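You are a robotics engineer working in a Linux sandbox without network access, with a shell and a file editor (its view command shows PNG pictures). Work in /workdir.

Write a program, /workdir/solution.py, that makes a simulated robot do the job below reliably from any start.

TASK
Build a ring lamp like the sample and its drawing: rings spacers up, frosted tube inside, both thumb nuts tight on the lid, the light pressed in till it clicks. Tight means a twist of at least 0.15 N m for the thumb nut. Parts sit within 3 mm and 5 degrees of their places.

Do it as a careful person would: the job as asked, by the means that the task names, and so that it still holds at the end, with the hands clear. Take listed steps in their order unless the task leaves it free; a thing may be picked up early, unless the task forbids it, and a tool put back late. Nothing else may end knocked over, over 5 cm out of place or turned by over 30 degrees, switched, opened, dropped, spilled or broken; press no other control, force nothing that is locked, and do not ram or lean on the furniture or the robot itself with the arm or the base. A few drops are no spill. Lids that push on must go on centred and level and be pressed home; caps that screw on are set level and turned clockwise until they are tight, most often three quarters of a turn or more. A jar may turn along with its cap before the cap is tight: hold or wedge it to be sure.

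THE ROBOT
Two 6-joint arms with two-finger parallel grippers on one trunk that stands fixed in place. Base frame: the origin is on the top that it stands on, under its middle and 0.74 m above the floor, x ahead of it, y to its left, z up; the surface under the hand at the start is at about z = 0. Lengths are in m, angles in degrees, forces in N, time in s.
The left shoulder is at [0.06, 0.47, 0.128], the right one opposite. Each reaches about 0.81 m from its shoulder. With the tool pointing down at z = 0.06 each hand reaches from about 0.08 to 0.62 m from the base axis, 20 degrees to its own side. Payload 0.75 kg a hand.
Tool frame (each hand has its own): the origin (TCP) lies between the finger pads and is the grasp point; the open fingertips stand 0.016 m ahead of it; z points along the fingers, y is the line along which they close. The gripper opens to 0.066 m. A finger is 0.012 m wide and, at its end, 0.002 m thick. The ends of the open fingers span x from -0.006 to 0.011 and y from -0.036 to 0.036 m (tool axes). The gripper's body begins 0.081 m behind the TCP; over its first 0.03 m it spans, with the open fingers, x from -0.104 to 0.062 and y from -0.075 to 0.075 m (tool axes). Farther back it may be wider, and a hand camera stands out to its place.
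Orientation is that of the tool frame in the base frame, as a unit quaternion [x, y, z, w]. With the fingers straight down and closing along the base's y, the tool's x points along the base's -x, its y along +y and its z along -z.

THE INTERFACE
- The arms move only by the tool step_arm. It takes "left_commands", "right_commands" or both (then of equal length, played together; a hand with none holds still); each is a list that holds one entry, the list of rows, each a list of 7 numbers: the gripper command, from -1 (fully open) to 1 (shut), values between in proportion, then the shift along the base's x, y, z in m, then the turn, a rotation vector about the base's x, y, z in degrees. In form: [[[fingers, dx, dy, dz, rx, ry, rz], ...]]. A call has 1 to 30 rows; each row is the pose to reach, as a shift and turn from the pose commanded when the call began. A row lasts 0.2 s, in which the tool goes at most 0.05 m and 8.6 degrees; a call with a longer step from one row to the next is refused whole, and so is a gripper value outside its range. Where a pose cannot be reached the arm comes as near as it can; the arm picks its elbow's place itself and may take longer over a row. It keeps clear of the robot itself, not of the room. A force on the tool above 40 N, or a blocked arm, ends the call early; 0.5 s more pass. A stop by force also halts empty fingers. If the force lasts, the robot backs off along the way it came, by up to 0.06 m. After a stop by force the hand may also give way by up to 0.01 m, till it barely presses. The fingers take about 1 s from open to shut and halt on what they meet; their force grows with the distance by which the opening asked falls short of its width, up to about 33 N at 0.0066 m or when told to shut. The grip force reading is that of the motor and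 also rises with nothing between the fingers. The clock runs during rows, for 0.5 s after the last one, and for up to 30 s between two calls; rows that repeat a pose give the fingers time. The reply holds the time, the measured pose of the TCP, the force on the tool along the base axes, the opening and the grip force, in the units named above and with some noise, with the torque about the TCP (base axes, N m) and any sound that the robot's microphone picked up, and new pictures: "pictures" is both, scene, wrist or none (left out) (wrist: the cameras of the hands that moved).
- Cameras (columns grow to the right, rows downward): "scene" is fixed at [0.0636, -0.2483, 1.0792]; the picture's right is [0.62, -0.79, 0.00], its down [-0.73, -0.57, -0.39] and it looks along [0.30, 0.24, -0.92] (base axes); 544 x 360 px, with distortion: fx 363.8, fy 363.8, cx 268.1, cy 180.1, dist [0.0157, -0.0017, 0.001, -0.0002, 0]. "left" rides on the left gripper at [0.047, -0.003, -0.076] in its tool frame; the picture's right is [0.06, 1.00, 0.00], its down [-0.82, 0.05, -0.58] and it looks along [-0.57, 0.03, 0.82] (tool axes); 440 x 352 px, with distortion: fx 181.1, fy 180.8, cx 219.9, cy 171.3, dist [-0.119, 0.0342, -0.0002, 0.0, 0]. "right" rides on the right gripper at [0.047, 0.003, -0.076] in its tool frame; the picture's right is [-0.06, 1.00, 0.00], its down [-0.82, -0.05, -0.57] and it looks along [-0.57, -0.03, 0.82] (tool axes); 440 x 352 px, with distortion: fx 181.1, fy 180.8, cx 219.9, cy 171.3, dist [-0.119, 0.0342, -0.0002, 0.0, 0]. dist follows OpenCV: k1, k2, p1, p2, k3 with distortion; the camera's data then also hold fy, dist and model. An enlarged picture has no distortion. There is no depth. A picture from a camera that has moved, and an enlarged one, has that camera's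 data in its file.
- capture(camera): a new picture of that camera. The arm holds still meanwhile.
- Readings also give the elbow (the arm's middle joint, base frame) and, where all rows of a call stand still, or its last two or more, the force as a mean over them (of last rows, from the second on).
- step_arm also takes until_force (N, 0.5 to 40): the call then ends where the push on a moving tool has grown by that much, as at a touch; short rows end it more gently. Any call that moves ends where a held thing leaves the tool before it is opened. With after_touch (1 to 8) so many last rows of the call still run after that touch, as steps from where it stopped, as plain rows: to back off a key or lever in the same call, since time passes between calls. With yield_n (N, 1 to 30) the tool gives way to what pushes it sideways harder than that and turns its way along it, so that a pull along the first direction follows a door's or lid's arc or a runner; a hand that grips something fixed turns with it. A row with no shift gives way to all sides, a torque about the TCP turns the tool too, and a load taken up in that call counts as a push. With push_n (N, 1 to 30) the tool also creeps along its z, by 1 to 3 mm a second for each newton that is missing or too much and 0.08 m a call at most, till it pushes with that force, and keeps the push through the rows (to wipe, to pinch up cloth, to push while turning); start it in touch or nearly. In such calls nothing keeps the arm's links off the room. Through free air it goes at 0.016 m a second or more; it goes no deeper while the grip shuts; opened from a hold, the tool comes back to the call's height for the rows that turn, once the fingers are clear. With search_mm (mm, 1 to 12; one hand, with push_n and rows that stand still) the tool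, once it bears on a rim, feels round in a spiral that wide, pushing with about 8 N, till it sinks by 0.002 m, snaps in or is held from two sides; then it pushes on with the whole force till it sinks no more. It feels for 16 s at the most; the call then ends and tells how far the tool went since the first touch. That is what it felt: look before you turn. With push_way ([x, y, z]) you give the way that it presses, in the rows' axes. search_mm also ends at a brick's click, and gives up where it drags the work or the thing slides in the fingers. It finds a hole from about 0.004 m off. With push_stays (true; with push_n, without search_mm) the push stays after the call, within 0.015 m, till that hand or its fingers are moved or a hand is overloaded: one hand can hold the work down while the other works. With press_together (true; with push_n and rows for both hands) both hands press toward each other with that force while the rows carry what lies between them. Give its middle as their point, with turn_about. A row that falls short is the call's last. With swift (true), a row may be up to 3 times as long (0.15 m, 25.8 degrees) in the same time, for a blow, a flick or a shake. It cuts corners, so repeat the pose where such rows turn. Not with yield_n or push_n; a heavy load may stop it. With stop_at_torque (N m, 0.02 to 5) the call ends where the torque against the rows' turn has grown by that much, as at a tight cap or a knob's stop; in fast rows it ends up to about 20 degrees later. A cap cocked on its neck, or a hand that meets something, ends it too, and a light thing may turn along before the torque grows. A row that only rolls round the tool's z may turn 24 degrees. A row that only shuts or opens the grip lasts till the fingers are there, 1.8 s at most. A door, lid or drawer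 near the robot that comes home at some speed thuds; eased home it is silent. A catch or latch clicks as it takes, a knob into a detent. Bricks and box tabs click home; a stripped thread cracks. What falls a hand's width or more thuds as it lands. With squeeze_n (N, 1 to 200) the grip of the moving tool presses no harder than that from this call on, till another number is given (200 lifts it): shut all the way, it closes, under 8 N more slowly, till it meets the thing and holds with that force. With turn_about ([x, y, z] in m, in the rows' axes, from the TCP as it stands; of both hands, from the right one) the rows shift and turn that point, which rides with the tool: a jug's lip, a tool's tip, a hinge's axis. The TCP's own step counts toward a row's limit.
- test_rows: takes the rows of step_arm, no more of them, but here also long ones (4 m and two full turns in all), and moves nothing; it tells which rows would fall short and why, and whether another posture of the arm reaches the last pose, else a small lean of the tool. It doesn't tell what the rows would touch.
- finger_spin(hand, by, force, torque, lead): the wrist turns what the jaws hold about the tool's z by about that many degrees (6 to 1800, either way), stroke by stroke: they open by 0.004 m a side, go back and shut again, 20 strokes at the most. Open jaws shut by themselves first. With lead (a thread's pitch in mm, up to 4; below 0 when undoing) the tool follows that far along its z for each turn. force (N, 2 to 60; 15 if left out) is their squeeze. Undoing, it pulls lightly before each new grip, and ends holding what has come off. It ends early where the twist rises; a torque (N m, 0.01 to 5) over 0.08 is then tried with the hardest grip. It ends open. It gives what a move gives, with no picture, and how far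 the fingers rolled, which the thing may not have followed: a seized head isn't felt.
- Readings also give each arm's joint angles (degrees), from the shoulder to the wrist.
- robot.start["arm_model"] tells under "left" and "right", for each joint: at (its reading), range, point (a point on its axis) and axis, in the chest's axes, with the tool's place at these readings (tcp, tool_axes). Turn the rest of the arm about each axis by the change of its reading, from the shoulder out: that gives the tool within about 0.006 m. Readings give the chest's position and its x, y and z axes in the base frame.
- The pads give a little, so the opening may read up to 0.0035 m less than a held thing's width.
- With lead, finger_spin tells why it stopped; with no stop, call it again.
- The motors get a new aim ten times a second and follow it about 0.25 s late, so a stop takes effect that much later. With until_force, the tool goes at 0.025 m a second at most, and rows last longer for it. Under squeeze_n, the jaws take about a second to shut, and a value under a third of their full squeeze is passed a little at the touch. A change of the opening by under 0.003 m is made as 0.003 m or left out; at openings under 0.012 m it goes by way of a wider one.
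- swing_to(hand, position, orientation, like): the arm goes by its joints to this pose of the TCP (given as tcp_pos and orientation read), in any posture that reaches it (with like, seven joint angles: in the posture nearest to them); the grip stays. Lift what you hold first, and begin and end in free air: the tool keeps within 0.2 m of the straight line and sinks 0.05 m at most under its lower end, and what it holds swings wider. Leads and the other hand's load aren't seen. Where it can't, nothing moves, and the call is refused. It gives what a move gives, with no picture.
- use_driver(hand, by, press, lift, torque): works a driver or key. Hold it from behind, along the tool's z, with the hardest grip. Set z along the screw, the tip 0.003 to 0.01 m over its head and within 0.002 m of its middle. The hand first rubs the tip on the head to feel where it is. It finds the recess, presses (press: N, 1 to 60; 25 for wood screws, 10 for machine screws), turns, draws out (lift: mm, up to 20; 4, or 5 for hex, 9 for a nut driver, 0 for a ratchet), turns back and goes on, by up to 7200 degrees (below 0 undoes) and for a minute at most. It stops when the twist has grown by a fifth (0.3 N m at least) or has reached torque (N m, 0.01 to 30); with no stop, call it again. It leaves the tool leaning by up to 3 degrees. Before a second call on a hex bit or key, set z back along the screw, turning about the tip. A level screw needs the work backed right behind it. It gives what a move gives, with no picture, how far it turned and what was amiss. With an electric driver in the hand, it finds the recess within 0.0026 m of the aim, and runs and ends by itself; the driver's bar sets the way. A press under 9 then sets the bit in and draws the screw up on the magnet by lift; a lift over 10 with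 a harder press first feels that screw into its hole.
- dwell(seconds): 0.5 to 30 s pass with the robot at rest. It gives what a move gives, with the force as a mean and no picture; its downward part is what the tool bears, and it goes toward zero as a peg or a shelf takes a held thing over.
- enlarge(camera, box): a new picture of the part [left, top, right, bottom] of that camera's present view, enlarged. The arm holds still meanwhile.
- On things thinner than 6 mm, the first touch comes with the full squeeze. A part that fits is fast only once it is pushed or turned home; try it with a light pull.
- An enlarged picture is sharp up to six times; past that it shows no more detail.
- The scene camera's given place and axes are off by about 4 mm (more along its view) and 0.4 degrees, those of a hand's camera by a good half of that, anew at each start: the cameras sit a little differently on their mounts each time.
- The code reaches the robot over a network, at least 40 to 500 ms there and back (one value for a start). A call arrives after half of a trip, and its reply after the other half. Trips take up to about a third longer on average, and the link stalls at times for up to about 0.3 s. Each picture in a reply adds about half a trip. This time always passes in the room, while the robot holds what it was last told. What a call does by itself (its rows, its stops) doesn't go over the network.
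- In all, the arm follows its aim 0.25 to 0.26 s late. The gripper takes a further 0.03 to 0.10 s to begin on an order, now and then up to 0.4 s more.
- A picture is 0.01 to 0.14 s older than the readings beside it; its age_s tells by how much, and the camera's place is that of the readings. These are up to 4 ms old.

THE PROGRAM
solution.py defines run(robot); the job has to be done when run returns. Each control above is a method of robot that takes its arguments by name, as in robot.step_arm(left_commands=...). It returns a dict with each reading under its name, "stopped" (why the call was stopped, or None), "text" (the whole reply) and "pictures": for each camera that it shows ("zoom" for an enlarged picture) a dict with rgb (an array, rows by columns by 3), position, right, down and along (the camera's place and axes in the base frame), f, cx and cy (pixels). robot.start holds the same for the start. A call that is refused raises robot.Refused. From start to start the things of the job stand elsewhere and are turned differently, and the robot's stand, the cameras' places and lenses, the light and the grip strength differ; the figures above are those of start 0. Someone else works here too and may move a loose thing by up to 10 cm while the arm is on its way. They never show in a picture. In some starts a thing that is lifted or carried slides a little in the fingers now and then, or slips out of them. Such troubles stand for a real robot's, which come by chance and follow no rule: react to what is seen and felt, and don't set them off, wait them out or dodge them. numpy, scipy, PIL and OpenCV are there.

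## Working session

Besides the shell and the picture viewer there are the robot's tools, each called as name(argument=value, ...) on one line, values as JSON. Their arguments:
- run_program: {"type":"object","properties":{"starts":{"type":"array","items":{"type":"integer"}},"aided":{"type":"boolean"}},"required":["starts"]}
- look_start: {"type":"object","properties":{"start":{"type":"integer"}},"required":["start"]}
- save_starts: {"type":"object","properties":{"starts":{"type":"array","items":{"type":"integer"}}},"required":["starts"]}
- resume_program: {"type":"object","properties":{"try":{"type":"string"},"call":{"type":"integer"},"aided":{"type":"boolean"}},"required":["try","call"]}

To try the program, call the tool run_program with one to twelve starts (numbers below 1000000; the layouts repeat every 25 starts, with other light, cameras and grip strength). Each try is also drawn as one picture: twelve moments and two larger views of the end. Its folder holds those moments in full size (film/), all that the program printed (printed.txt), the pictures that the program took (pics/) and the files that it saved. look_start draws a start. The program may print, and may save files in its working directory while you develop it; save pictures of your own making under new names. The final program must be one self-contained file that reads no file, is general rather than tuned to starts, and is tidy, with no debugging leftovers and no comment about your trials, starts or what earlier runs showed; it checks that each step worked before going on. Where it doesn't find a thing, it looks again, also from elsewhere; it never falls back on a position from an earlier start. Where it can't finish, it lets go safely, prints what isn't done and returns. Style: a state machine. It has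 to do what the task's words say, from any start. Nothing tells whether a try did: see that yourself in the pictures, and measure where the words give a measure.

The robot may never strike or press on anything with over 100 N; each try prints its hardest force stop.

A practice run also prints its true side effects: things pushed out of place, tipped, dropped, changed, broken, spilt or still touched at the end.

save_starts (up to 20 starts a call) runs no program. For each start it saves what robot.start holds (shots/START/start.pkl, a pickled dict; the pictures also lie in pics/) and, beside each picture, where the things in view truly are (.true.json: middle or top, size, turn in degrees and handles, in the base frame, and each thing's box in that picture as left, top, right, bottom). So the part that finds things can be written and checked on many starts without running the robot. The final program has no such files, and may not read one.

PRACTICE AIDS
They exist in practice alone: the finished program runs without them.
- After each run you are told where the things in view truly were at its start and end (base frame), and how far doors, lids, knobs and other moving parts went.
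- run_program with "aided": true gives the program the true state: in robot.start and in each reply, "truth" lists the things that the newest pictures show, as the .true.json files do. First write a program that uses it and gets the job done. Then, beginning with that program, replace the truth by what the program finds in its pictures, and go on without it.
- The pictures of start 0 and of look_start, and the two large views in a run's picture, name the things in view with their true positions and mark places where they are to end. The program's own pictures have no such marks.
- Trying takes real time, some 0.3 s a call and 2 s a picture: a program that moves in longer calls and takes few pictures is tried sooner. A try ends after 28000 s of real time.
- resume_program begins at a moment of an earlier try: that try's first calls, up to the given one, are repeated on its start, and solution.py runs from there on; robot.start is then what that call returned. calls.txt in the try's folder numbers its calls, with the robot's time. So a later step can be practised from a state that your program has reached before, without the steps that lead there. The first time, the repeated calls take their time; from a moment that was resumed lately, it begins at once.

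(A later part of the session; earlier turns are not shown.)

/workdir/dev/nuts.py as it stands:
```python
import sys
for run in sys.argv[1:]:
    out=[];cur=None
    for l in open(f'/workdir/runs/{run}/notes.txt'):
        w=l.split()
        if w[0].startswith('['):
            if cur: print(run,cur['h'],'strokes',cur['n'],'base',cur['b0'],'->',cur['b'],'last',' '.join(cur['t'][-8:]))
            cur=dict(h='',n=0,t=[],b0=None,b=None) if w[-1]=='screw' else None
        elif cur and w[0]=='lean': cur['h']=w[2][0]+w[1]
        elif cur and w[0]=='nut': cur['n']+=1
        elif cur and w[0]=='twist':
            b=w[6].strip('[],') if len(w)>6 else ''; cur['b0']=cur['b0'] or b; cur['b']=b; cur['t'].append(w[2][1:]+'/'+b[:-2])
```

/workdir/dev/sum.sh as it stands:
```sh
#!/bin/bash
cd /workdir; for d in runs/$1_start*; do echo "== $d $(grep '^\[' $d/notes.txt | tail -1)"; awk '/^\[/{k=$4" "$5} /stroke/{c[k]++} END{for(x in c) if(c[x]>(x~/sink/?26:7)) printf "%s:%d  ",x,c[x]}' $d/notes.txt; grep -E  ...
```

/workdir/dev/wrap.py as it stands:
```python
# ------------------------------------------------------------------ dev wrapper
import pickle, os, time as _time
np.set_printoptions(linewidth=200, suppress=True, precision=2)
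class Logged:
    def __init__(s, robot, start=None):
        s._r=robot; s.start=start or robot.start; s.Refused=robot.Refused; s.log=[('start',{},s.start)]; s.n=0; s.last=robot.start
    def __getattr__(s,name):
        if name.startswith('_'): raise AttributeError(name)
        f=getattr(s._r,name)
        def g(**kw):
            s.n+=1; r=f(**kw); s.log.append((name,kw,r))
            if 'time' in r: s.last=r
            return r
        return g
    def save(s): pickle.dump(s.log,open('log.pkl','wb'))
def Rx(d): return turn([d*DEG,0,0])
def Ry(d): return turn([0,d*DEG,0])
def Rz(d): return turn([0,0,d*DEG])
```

run_program(starts=[18,19,20,21,22,24,9,11], aided=true)

```text
start 18: the program ran to its end; ended at 2654 s after 678 calls; force stops 0; side effects: none; picture: runs/042_start18/film.png
truly, at the start (base frame, m): lamp base middle [0.358, 0.002, 0.078], turned -81.0 degrees; frosted tube middle [0.366, -0.465, 0.055], turned -86.0 degrees; lamp lid middle [0.256, 0.513, 0.005], turned 4.0 degrees; small lamp ring middle [0.192, -0.103, 0.007], turned -61.0 degrees; medium lamp ring middle [0.255, 0.329, 0.007], turned -149.0 degrees; large lamp ring middle [0.476, -0.168, 0.007], turned -76.0 degrees; widest lamp ring middle [0.462, 0.189, 0.007], turned -39.0 degrees; widest lamp ring middle [0.261, -0.307, 0.007], turned -95.0 degrees; large lamp ring middle [0.457, 0.382, 0.007], turned -72.0 degrees; medium lamp ring middle [0.491, -0.331, 0.007], turned -112.0 degrees; small lamp ring middle [0.224, 0.15, 0.007], turned -177.0 degrees; thumb nut middle [0.263, 0.053, 0.008], turned -98.0 degrees; thumb nut middle [0.225, -0.004, 0.008], turned -111.0 degrees; lamp light middle [0.479, 0.022, 0.018], turned -66.0 degrees
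truly, at the end (base frame, m): lamp base middle [0.358, 0.002, 0.078], turned -81.0 degrees; frosted tube middle [0.358, 0.002, 0.081], turned 130.0 degrees; lamp lid middle [0.358, 0.002, 0.142], turned 98.0 degrees; small lamp ring middle [0.358, 0.002, 0.131], turned -81.0 degrees; medium lamp ring middle [0.358, 0.002, 0.047], turned -81.0 degrees; large lamp ring middle [0.358, 0.002, 0.103], turned 99.0 degrees; widest lamp ring middle [0.359, 0.002, 0.075], turned -81.0 degrees; widest lamp ring middle [0.358, 0.002, 0.089], turned -81.0 degrees; large lamp ring middle [0.358, 0.002, 0.061], turned -82.0 degrees; medium lamp ring middle [0.358, 0.002, 0.117], turned -81.0 degrees; small lamp ring middle [0.358, 0.002, 0.033], turned -82.0 degrees; thumb nut middle [0.352, -0.016, 0.158], turned -9.0 degrees; thumb nut middle [0.353, 0.038, 0.155], turned -39.0 degrees; lamp light middle [0.322, 0.218, 0.018], turned 99.0 degrees; large engraved plate middle [0.195, -0.78, 0.064], turned -90.0 degrees; large drilled plate middle [0.328, -0.78, 0.057], turned -90.0 degrees
Setback: the nut is not where it was
Setback: the nut is not seen on its rod
Setback: the nut is not in its place
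Setback: no nut is to be seen
Setback: no nut is to be seen
Setback: no nut is to be seen
Not done: these parts are not in place: nut, light
cpu 279

start 19: the program ran to its end; ended at 1688 s after 638 calls; force stops 0; side effects: none; picture: runs/042_start19/film.png
truly, at the start (base frame, m): lamp base middle [0.345, 0.021, 0.078], turned -79.0 degrees; frosted tube middle [0.42, -0.439, 0.055], turned -107.0 degrees; lamp lid middle [0.339, 0.492, 0.005], turned 29.0 degrees; small lamp ring middle [0.222, -0.126, 0.007], turned -30.0 degrees; medium lamp ring middle [0.275, 0.33, 0.007], turned -130.0 degrees; large lamp ring middle [0.422, -0.163, 0.007], turned -81.0 degrees; widest lamp ring middle [0.428, 0.206, 0.007], turned -13.0 degrees; widest lamp ring middle [0.259, -0.31, 0.007], turned -80.0 degrees; large lamp ring middle [0.451, 0.401, 0.007], turned -62.0 degrees; medium lamp ring middle [0.452, -0.304, 0.007], turned -89.0 degrees; small lamp ring middle [0.24, 0.186, 0.007], turned -157.0 degrees; thumb nut middle [0.215, 0.049, 0.008], turned -120.0 degrees; thumb nut middle [0.203, -0.008, 0.008], turned -85.0 degrees; lamp light middle [0.494, -0.003, 0.018], turned -101.0 degrees
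truly, at the end (base frame, m): lamp base middle [0.347, 0.019, 0.078], turned -82.0 degrees; frosted tube middle [0.347, 0.021, 0.081], turned 85.0 degrees; lamp lid middle [0.346, 0.019, 0.142], turned 98.0 degrees; small lamp ring middle [0.346, 0.019, 0.131], turned -82.0 degrees; medium lamp ring middle [0.346, 0.019, 0.047], turned -81.0 degrees; large lamp ring middle [0.347, 0.019, 0.103], turned -82.0 degrees; widest lamp ring middle [0.347, 0.018, 0.075], turned -82.0 degrees; widest lamp ring middle [0.347, 0.019, 0.089], turned -82.0 degrees; large lamp ring middle [0.347, 0.019, 0.061], turned -82.0 degrees; medium lamp ring middle [0.347, 0.02, 0.117], turned 98.0 degrees; small lamp ring middle [0.347, 0.019, 0.033], turned -82.0 degrees; thumb nut middle [0.352, -0.017, 0.155], turned -34.0 degrees; thumb nut middle [0.342, 0.055, 0.155], turned 81.0 degrees; lamp light middle [0.346, 0.019, 0.149], turned -65.0 degrees; large engraved plate middle [0.195, -0.78, 0.064], turned -90.0 degrees; large drilled plate middle [0.328, -0.78, 0.057], turned -90.0 degrees
cpu 123

start 20: the program ran to its end; ended at 1897 s after 626 calls; force stops 0; side effects: none; picture: runs/042_start20/film.png
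truly, at the start (base frame, m): lamp base middle [0.328, 0.031, 0.078], turned -95.0 degrees; frosted tube middle [0.438, -0.445, 0.055], turned -105.0 degrees; lamp lid middle [0.41, 0.506, 0.005], turned -19.0 degrees; small lamp ring middle [0.17, -0.087, 0.007], turned -67.0 degrees; medium lamp ring middle [0.218, 0.336, 0.007], turned -110.0 degrees; large lamp ring middle [0.484, -0.138, 0.007], turned -88.0 degrees; widest lamp ring middle [0.486, 0.201, 0.007], turned -15.0 degrees; widest lamp ring middle [0.208, -0.307, 0.007], turned -101.0 degrees; large lamp ring middle [0.437, 0.382, 0.007], turned -13.0 degrees; medium lamp ring middle [0.378, -0.313, 0.007], turned -113.0 degrees; small lamp ring middle [0.277, 0.177, 0.007], turned -162.0 degrees; thumb nut middle [0.235, 0.086, 0.008], turned -67.0 degrees; thumb nut middle [0.181, 0.062, 0.008], turned -89.0 degrees; lamp light middle [0.471, -0.04, 0.018], turned -99.0 degrees
truly, at the end (base frame, m): lamp base middle [0.328, 0.03, 0.078], turned -97.0 degrees; frosted tube middle [0.329, 0.03, 0.081], turned 82.0 degrees; lamp lid middle [0.327, 0.03, 0.142], turned -97.0 degrees; small lamp ring middle [0.328, 0.03, 0.131], turned -97.0 degrees; medium lamp ring middle [0.328, 0.03, 0.047], turned -98.0 degrees; large lamp ring middle [0.327, 0.03, 0.103], turned -97.0 degrees; widest lamp ring middle [0.328, 0.03, 0.075], turned -98.0 degrees; widest lamp ring middle [0.327, 0.03, 0.089], turned -97.0 degrees; large lamp ring middle [0.328, 0.03, 0.061], turned -97.0 degrees; medium lamp ring middle [0.328, 0.03, 0.117], turned -97.0 degrees; small lamp ring middle [0.328, 0.03, 0.033], turned 83.0 degrees; thumb nut middle [0.323, -0.006, 0.155], turned 25.0 degrees; thumb nut middle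 [0.332, 0.066, 0.155], turned -46.0 degrees; lamp light middle [0.327, 0.03, 0.149], turned 49.0 degrees; large engraved plate middle [0.195, -0.78, 0.064], turned -90.0 degrees; large drilled plate middle [0.327, -0.78, 0.057], turned -90.0 degrees
cpu 141

start 21: the program ran to its end; ended at 1867 s after 631 calls; force stops 0; side effects: none; picture: runs/042_start21/film.png
truly, at the start (base frame, m): lamp base middle [0.343, 0.03, 0.078], turned -79.0 degrees; frosted tube middle [0.339, -0.484, 0.055], turned -75.0 degrees; lamp lid middle [0.318, 0.505, 0.005], turned -40.0 degrees; small lamp ring middle [0.2, -0.149, 0.007], turned -78.0 degrees; medium lamp ring middle [0.275, 0.33, 0.007], turned -130.0 degrees; large lamp ring middle [0.422, -0.151, 0.007], turned -97.0 degrees; widest lamp ring middle [0.43, 0.2, 0.007], turned -20.0 degrees; widest lamp ring middle [0.24, -0.293, 0.007], turned -92.0 degrees; large lamp ring middle [0.447, 0.378, 0.007], turned -54.0 degrees; medium lamp ring middle [0.414, -0.31, 0.007], turned -122.0 degrees; small lamp ring middle [0.234, 0.186, 0.007], turned -162.0 degrees; thumb nut middle [0.219, 0.07, 0.008], turned -99.0 degrees; thumb nut middle [0.242, -0.028, 0.008], turned -60.0 degrees; lamp light middle [0.458, -0.031, 0.018], turned -92.0 degrees
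truly, at the end (base frame, m): lamp base middle [0.344, 0.029, 0.078], turned -81.0 degrees; frosted tube middle [0.345, 0.029, 0.081], turned 144.0 degrees; lamp lid middle [0.344, 0.028, 0.142], turned -80.0 degrees; small lamp ring middle [0.343, 0.029, 0.131], turned -81.0 degrees; medium lamp ring middle [0.344, 0.029, 0.047], turned -81.0 degrees; large lamp ring middle [0.343, 0.029, 0.103], turned -81.0 degrees; widest lamp ring middle [0.343, 0.029, 0.075], turned -80.0 degrees; widest lamp ring middle [0.343, 0.029, 0.089], turned -80.0 degrees; large lamp ring middle [0.343, 0.029, 0.061], turned -81.0 degrees; medium lamp ring middle [0.343, 0.029, 0.117], turned -81.0 degrees; small lamp ring middle [0.344, 0.029, 0.033], turned -81.0 degrees; thumb nut middle [0.338, 0.064, 0.155], turned -10.0 degrees; thumb nut middle [0.35, -0.007, 0.155], turned 92.0 degrees; lamp light middle [0.344, 0.028, 0.149], turned 124.0 degrees; large drilled plate middle [0.327, -0.78, 0.057], turned -90.0 degrees; large engraved plate middle [0.195, -0.78, 0.064], turned -90.0 degrees
cpu 133

start 22: the program ran to its end; ended at 2273 s after 779 calls; force stops 0; side effects: none; picture: runs/042_start22/film.png
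truly, at the start (base frame, m): lamp base middle [0.325, 0.002, 0.078], turned -80.0 degrees; frosted tube middle [0.435, -0.455, 0.055], turned -68.0 degrees; lamp lid middle [0.324, 0.491, 0.005], turned -24.0 degrees; small lamp ring middle [0.295, -0.152, 0.007], turned -54.0 degrees; medium lamp ring middle [0.204, 0.337, 0.007], turned -108.0 degrees; large lamp ring middle [0.456, -0.173, 0.007], turned -78.0 degrees; widest lamp ring middle [0.487, 0.18, 0.007], turned 4.0 degrees; widest lamp ring middle [0.28, -0.315, 0.007], turned -90.0 degrees; large lamp ring middle [0.476, 0.359, 0.007], turned -36.0 degrees; medium lamp ring middle [0.455, -0.326, 0.007], turned -103.0 degrees; small lamp ring middle [0.182, 0.158, 0.007], turned -177.0 degrees; thumb nut middle [0.189, 0.04, 0.008], turned -95.0 degrees; thumb nut middle [0.201, -0.033, 0.008], turned -75.0 degrees; lamp light middle [0.442, 0.053, 0.018], turned -57.0 degrees
truly, at the end (base frame, m): lamp base middle [0.326, 0.001, 0.078], turned -81.0 degrees; lamp lid middle [0.325, 0.001, 0.142], turned 99.0 degrees; small lamp ring middle [0.325, 0.001, 0.131], turned -81.0 degrees; medium lamp ring middle [0.326, 0.001, 0.047], turned -81.0 degrees; large lamp ring middle [0.325, 0.001, 0.103], turned 99.0 degrees; widest lamp ring middle [0.326, 0.001, 0.089], turned -81.0 degrees; widest lamp ring middle [0.325, 0.001, 0.075], turned -81.0 degrees; large lamp ring middle [0.327, 0.001, 0.061], turned -81.0 degrees; medium lamp ring middle [0.325, 0.001, 0.117], turned 99.0 degrees; small lamp ring middle [0.326, 0.001, 0.033], turned -81.0 degrees; thumb nut middle [0.32, 0.037, 0.155], turned 110.0 degrees; thumb nut middle [0.332, -0.034, 0.155], turned 0.0 degrees; lamp light middle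 [0.325, 0.001, 0.149], turned 131.0 degrees; large engraved plate middle [0.195, -0.78, 0.064], turned -90.0 degrees; large drilled plate middle [0.327, -0.78, 0.057], turned -90.0 degrees
Setback: the right arm stopped: stopped in row 5 (right hand): the held thing left the tool; the commanded pose is now the measured one
Setback: the lid is not where it was
cpu 257

start 24: the program ran to its end; ended at 1615 s after 449 calls; force stops 0; side effects: none; picture: runs/042_start24/film.png
truly, at the start (base frame, m): lamp base middle [0.364, 0.004, 0.078], turned -90.0 degrees; frosted tube middle [0.441, -0.438, 0.055], turned -122.0 degrees; lamp lid middle [0.336, 0.512, 0.005], turned 3.0 degrees; small lamp ring middle [0.155, -0.08, 0.007], turned -35.0 degrees; medium lamp ring middle [0.299, 0.331, 0.007], turned -109.0 degrees; large lamp ring middle [0.48, -0.165, 0.007], turned -78.0 degrees; widest lamp ring middle [0.489, 0.157, 0.007], turned 0.0 degrees; widest lamp ring middle [0.238, -0.309, 0.007], turned -123.0 degrees; large lamp ring middle [0.489, 0.362, 0.007], turned -29.0 degrees; medium lamp ring middle [0.428, -0.331, 0.007], turned -87.0 degrees; small lamp ring middle [0.31, 0.183, 0.007], turned -163.0 degrees; thumb nut middle [0.273, 0.07, 0.008], turned -55.0 degrees; thumb nut middle [0.201, 0.038, 0.008], turned -95.0 degrees; lamp light middle [0.472, 0.033, 0.018], turned -93.0 degrees
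truly, at the end (base frame, m): lamp base middle [0.364, 0.006, 0.078], turned -95.0 degrees; frosted tube middle [0.441, -0.438, 0.055], turned -122.0 degrees; lamp lid middle [0.336, 0.512, 0.005], turned 3.0 degrees; small lamp ring middle [0.155, -0.08, 0.007], turned -35.0 degrees; medium lamp ring middle [0.365, 0.006, 0.047], turned -95.0 degrees; large lamp ring middle [0.364, 0.006, 0.103], turned 83.0 degrees; widest lamp ring middle [0.364, 0.007, 0.089], turned -95.0 degrees; widest lamp ring middle [0.364, 0.007, 0.075], turned -95.0 degrees; large lamp ring middle [0.365, 0.006, 0.061], turned -96.0 degrees; medium lamp ring middle [0.428, -0.331, 0.007], turned -87.0 degrees; small lamp ring middle [0.365, 0.007, 0.033], turned -95.0 degrees; thumb nut middle [0.273, 0.07, 0.008], turned -55.0 degrees; thumb nut middle [0.201, 0.038, 0.008], turned -95.0 degrees; lamp light middle [0.161, 0.237, 0.018], turned -107.0 degrees; large engraved plate middle [0.195, -0.78, 0.064], turned -90.0 degrees; large drilled plate middle [0.327, -0.78, 0.057], turned -90.0 degrees
Setback: the right arm stopped: stopped in row 8 (right hand): the held thing left the tool; the commanded pose is now the measured one
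Setback: the large is not in its place
Not done: these parts are not in place: large, medium, small, tube, lid, nut, nut, light
cpu 199

start 9: the program ran to its end; ended at 1669 s after 639 calls; force stops 0; side effects: none; picture: runs/042_start9/film.png
truly, at the start (base frame, m): lamp base middle [0.351, 0.009, 0.078], turned -82.0 degrees; frosted tube middle [0.345, -0.435, 0.055], turned -96.0 degrees; lamp lid middle [0.394, 0.473, 0.005], turned -2.0 degrees; small lamp ring middle [0.26, -0.132, 0.007], turned -63.0 degrees; medium lamp ring middle [0.256, 0.33, 0.007], turned -127.0 degrees; large lamp ring middle [0.485, -0.155, 0.007], turned -61.0 degrees; widest lamp ring middle [0.494, 0.191, 0.007], turned -10.0 degrees; widest lamp ring middle [0.213, -0.322, 0.007], turned -114.0 degrees; large lamp ring middle [0.432, 0.368, 0.007], turned -9.0 degrees; medium lamp ring middle [0.464, -0.335, 0.007], turned -83.0 degrees; small lamp ring middle [0.246, 0.18, 0.007], turned -155.0 degrees; thumb nut middle [0.191, 0.058, 0.008], turned -77.0 degrees; thumb nut middle [0.249, 0.021, 0.008], turned -114.0 degrees; lamp light middle [0.477, 0.047, 0.018], turned -81.0 degrees
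truly, at the end (base frame, m): lamp base middle [0.352, 0.009, 0.078], turned -83.0 degrees; lamp lid middle [0.353, 0.008, 0.142], turned -83.0 degrees; small lamp ring middle [0.352, 0.008, 0.131], turned -83.0 degrees; medium lamp ring middle [0.352, 0.008, 0.047], turned -84.0 degrees; large lamp ring middle [0.352, 0.009, 0.103], turned 97.0 degrees; widest lamp ring middle [0.352, 0.008, 0.075], turned -82.0 degrees; widest lamp ring middle [0.353, 0.009, 0.089], turned 97.0 degrees; large lamp ring middle [0.353, 0.009, 0.061], turned -83.0 degrees; medium lamp ring middle [0.352, 0.009, 0.117], turned -83.0 degrees; small lamp ring middle [0.352, 0.009, 0.033], turned -84.0 degrees; thumb nut middle [0.348, 0.045, 0.155], turned 81.0 degrees; thumb nut middle [0.357, -0.027, 0.155], turned 80.0 degrees; lamp light middle [0.353, 0.008, 0.149], turned -117.0 degrees; large engraved plate middle [0.195, -0.78, 0.064], turned -90.0 degrees; large drilled plate middle [0.328, -0.78, 0.057], turned -90.0 degrees
cpu 116

start 11: the program ran to its end; ended at 2008 s after 685 calls; force stops 0; side effects: none; picture: runs/042_start11/film.png
truly, at the start (base frame, m): lamp base middle [0.364, 0.021, 0.078], turned -84.0 degrees; frosted tube middle [0.269, -0.473, 0.055], turned -90.0 degrees; lamp lid middle [0.221, 0.475, 0.005], turned 0.0 degrees; small lamp ring middle [0.207, -0.055, 0.007], turned -93.0 degrees; medium lamp ring middle [0.275, 0.33, 0.007], turned -130.0 degrees; large lamp ring middle [0.474, -0.141, 0.007], turned -76.0 degrees; widest lamp ring middle [0.475, 0.189, 0.007], turned -8.0 degrees; widest lamp ring middle [0.297, -0.31, 0.007], turned -101.0 degrees; large lamp ring middle [0.456, 0.393, 0.007], turned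 -67.0 degrees; medium lamp ring middle [0.484, -0.32, 0.007], turned -103.0 degrees; small lamp ring middle [0.288, 0.179, 0.007], turned -156.0 degrees; thumb nut middle [0.196, 0.029, 0.008], turned -55.0 degrees; thumb nut middle [0.248, 0.035, 0.008], turned -63.0 degrees; lamp light middle [0.486, 0.031, 0.018], turned -126.0 degrees
truly, at the end (base frame, m): lamp base middle [0.37, 0.017, 0.078], turned -90.0 degrees; lamp lid middle [0.369, 0.018, 0.142], turned 89.0 degrees; small lamp ring middle [0.37, 0.017, 0.131], turned 90.0 degrees; medium lamp ring middle [0.37, 0.017, 0.047], turned -91.0 degrees; large lamp ring middle [0.37, 0.017, 0.103], turned -91.0 degrees; widest lamp ring middle [0.37, 0.017, 0.075], turned -91.0 degrees; widest lamp ring middle [0.37, 0.017, 0.089], turned -90.0 degrees; large lamp ring middle [0.369, 0.017, 0.061], turned -91.0 degrees; medium lamp ring middle [0.37, 0.017, 0.117], turned -90.0 degrees; small lamp ring middle [0.369, 0.017, 0.033], turned -91.0 degrees; thumb nut middle [0.37, 0.053, 0.155], turned 99.0 degrees; thumb nut middle [0.37, -0.019, 0.155], turned 61.0 degrees; lamp light middle [0.369, 0.018, 0.149], turned -170.0 degrees; large engraved plate middle [0.195, -0.78, 0.064], turned -90.0 degrees; large drilled plate middle [0.327, -0.78, 0.057], turned -90.0 degrees
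cpu 126
```

```bash
cd /workdir; dev/sum.sh 042
```

```text
== runs/042_start11 [683] t=2001 step 13 finish

l0 strokes 8 base -84.0 -> -84.0 last .08/-84 .07/-84 .11/-84 .13/-84 .16/-84 .23/-84 .23/-84 .26/-84
r1 strokes 9 base -84.0 -> -90.0 last .06/-89 .0/-89 .05/-90 .01/-90 .16/-90 .21/-90 .25/-90 .28/-90
== runs/042_start18 [674] t=2618 step 11 recover
5 thread:14  8 sink:29  1 thread:8      SETBACK the nut is not where it was;    SETBACK the nut is not seen on its rod;    SETBACK the nut is not in its place;    SETBACK no nut is to be seen;    SETBACK no nut is to be seen;    SETBACK no nut is to be seen;
l0 strokes 8 base -81.0 -> -81.0 last .03/-81 .04/-81 .04/-81 .03/-81 .05/-81 .25/-81 .22/-81 .24/-81
r0 strokes 1 base None -> None last 
== runs/042_start19 [636] t=1682 step 13 finish
11 set_on:18  
l0 strokes 8 base -78.0 -> -79.0 last .05/-79 0.0/-79 .05/-79 .16/-79 .18/-79 .2/-79 .21/-79 .25/-79
r0 strokes 8 base -79.0 -> -82.0 last .0/-82 0.02/-82 .03/-82 .11/-82 .2/-82 .24/-82 .36/-82 .33/-82
== runs/042_start20 [624] t=1891 step 13 finish
11 set_on:12  
l0 strokes 8 base -95.0 -> -95.0 last .06/-95 .07/-95 .04/-95 .13/-95 .19/-95 .21/-95 .25/-95 .27/-95
r0 strokes 8 base -97.0 -> -97.0 last .0/-97 0.01/-97 .0/-97 .07/-97 .14/-97 .21/-97 .26/-97 .29/-97
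== runs/042_start21 [629] t=1862 step 13 finish
10 set_on:11  
l0 strokes 8 base -79.0 -> -79.0 last .05/-79 .11/-79 .18/-79 .19/-79 .21/-79 .18/-79 .26/-79 .2/-79
r0 strokes 8 base -80.0 -> -81.0 last .06/-81 .08/-81 .05/-81 .07/-81 .12/-81 .26/-81 .24/-81 .28/-81
== runs/042_start22 [777] t=2268 step 13 finish
8 sink:33  10 set_on:9      SETBACK the right arm stopped: stopped in row 5 (right hand): the held thing left the tool; the commanded pose is now the measured one;    SETBACK the lid is not where it was;
l0 strokes 8 base -80.0 -> -80.0 last .02/-80 .03/-80 .05/-80 .16/-80 .18/-80 .24/-80 .24/-80 .25/-80
r0 strokes 8 base -81.0 -> -81.0 last .05/-81 .03/-81 .09/-81 .19/-81 .16/-81 .23/-81 .21/-81 .24/-81
== runs/042_start24 [443] t=1598 step 5 recover
5 reseat:15      SETBACK the right arm stopped: stopped in row 8 (right hand): the held thing left the tool; the commanded pose is now the measured one;    SETBACK the large is not in its place;[251] t=991 step 5 reseat;[264] t=1035 step 5 reseat;[276] t=1076 step 5 reseat;[289] t=1116 step 5 reseat;[301] t=1153 step 5 reseat;[314] t=1191 step 5 reseat;[328] t=1234 step 5 reseat;[342] t=1278 step 5 reseat;[353] t=1315 step 5 reseat;[365] t=1355 step 5 reseat;[378] t=1397 step 5 reseat;[391] t=1436 step 5 reseat;[404] t=1474 step 5 reseat;[418] t=1514 step 5 reseat;[432] t=1558 step 5 reseat;
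== runs/042_start9 [637] t=1663 step 13 finish

l0 strokes 8 base -82.0 -> -83.0 last .05/-82 .07/-83 .06/-83 .15/-83 .12/-83 .21/-83 .25/-83 .25/-83
r0 strokes 8 base -83.0 -> -83.0 last .05/-83 .04/-83 .06/-83 .06/-83 .11/-83 .24/-83 .27/-83 .26/-83
```

```bash
cd /workdir; ls; wc -l src/*.py; ls runs | tail -12; cat mk.sh mkfinal.sh
```

```text
__pycache__
dev
mk.sh
mkfinal.sh
out
pics
runs
shots
solution.py
src
start0
  205 src/p1_base.py
  493 src/p2_vision.py
  163 src/p3_arm.py
  338 src/p4_plan.py
  546 src/p5_job.py
 1745 total
038_start8
039_start17
040_start17
041_start17
042_start11
042_start18
042_start19
042_start20
042_start21
042_start22
042_start24
042_start9
#!/bin/bash
# usage: mk.sh exp.py...  -> solution.py with dev wrapper
cd /workdir; cat src/p*.py dev/wrap.py "$@" > solution.py; python -m py_compile solution.py
#!/bin/bash
# the clean program -> solution.py
cd /workdir; { cat src/p*.py | grep -v '# dev$'; printf '\n\ndef run(robot):\n    Job(robot).run()\n'; } | python -c "
import sys,re
s=re.sub(r'\n{4,}','\n\n\n',sys.stdin.read()); open('solution.py','w').write(s)"; python -m py_compile solution.py && awk 'length>120{print FILENAME": "FNR": "length}' solution.py; python -m pyflakes solution.py 2>/dev/null; wc -l solution.py
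```

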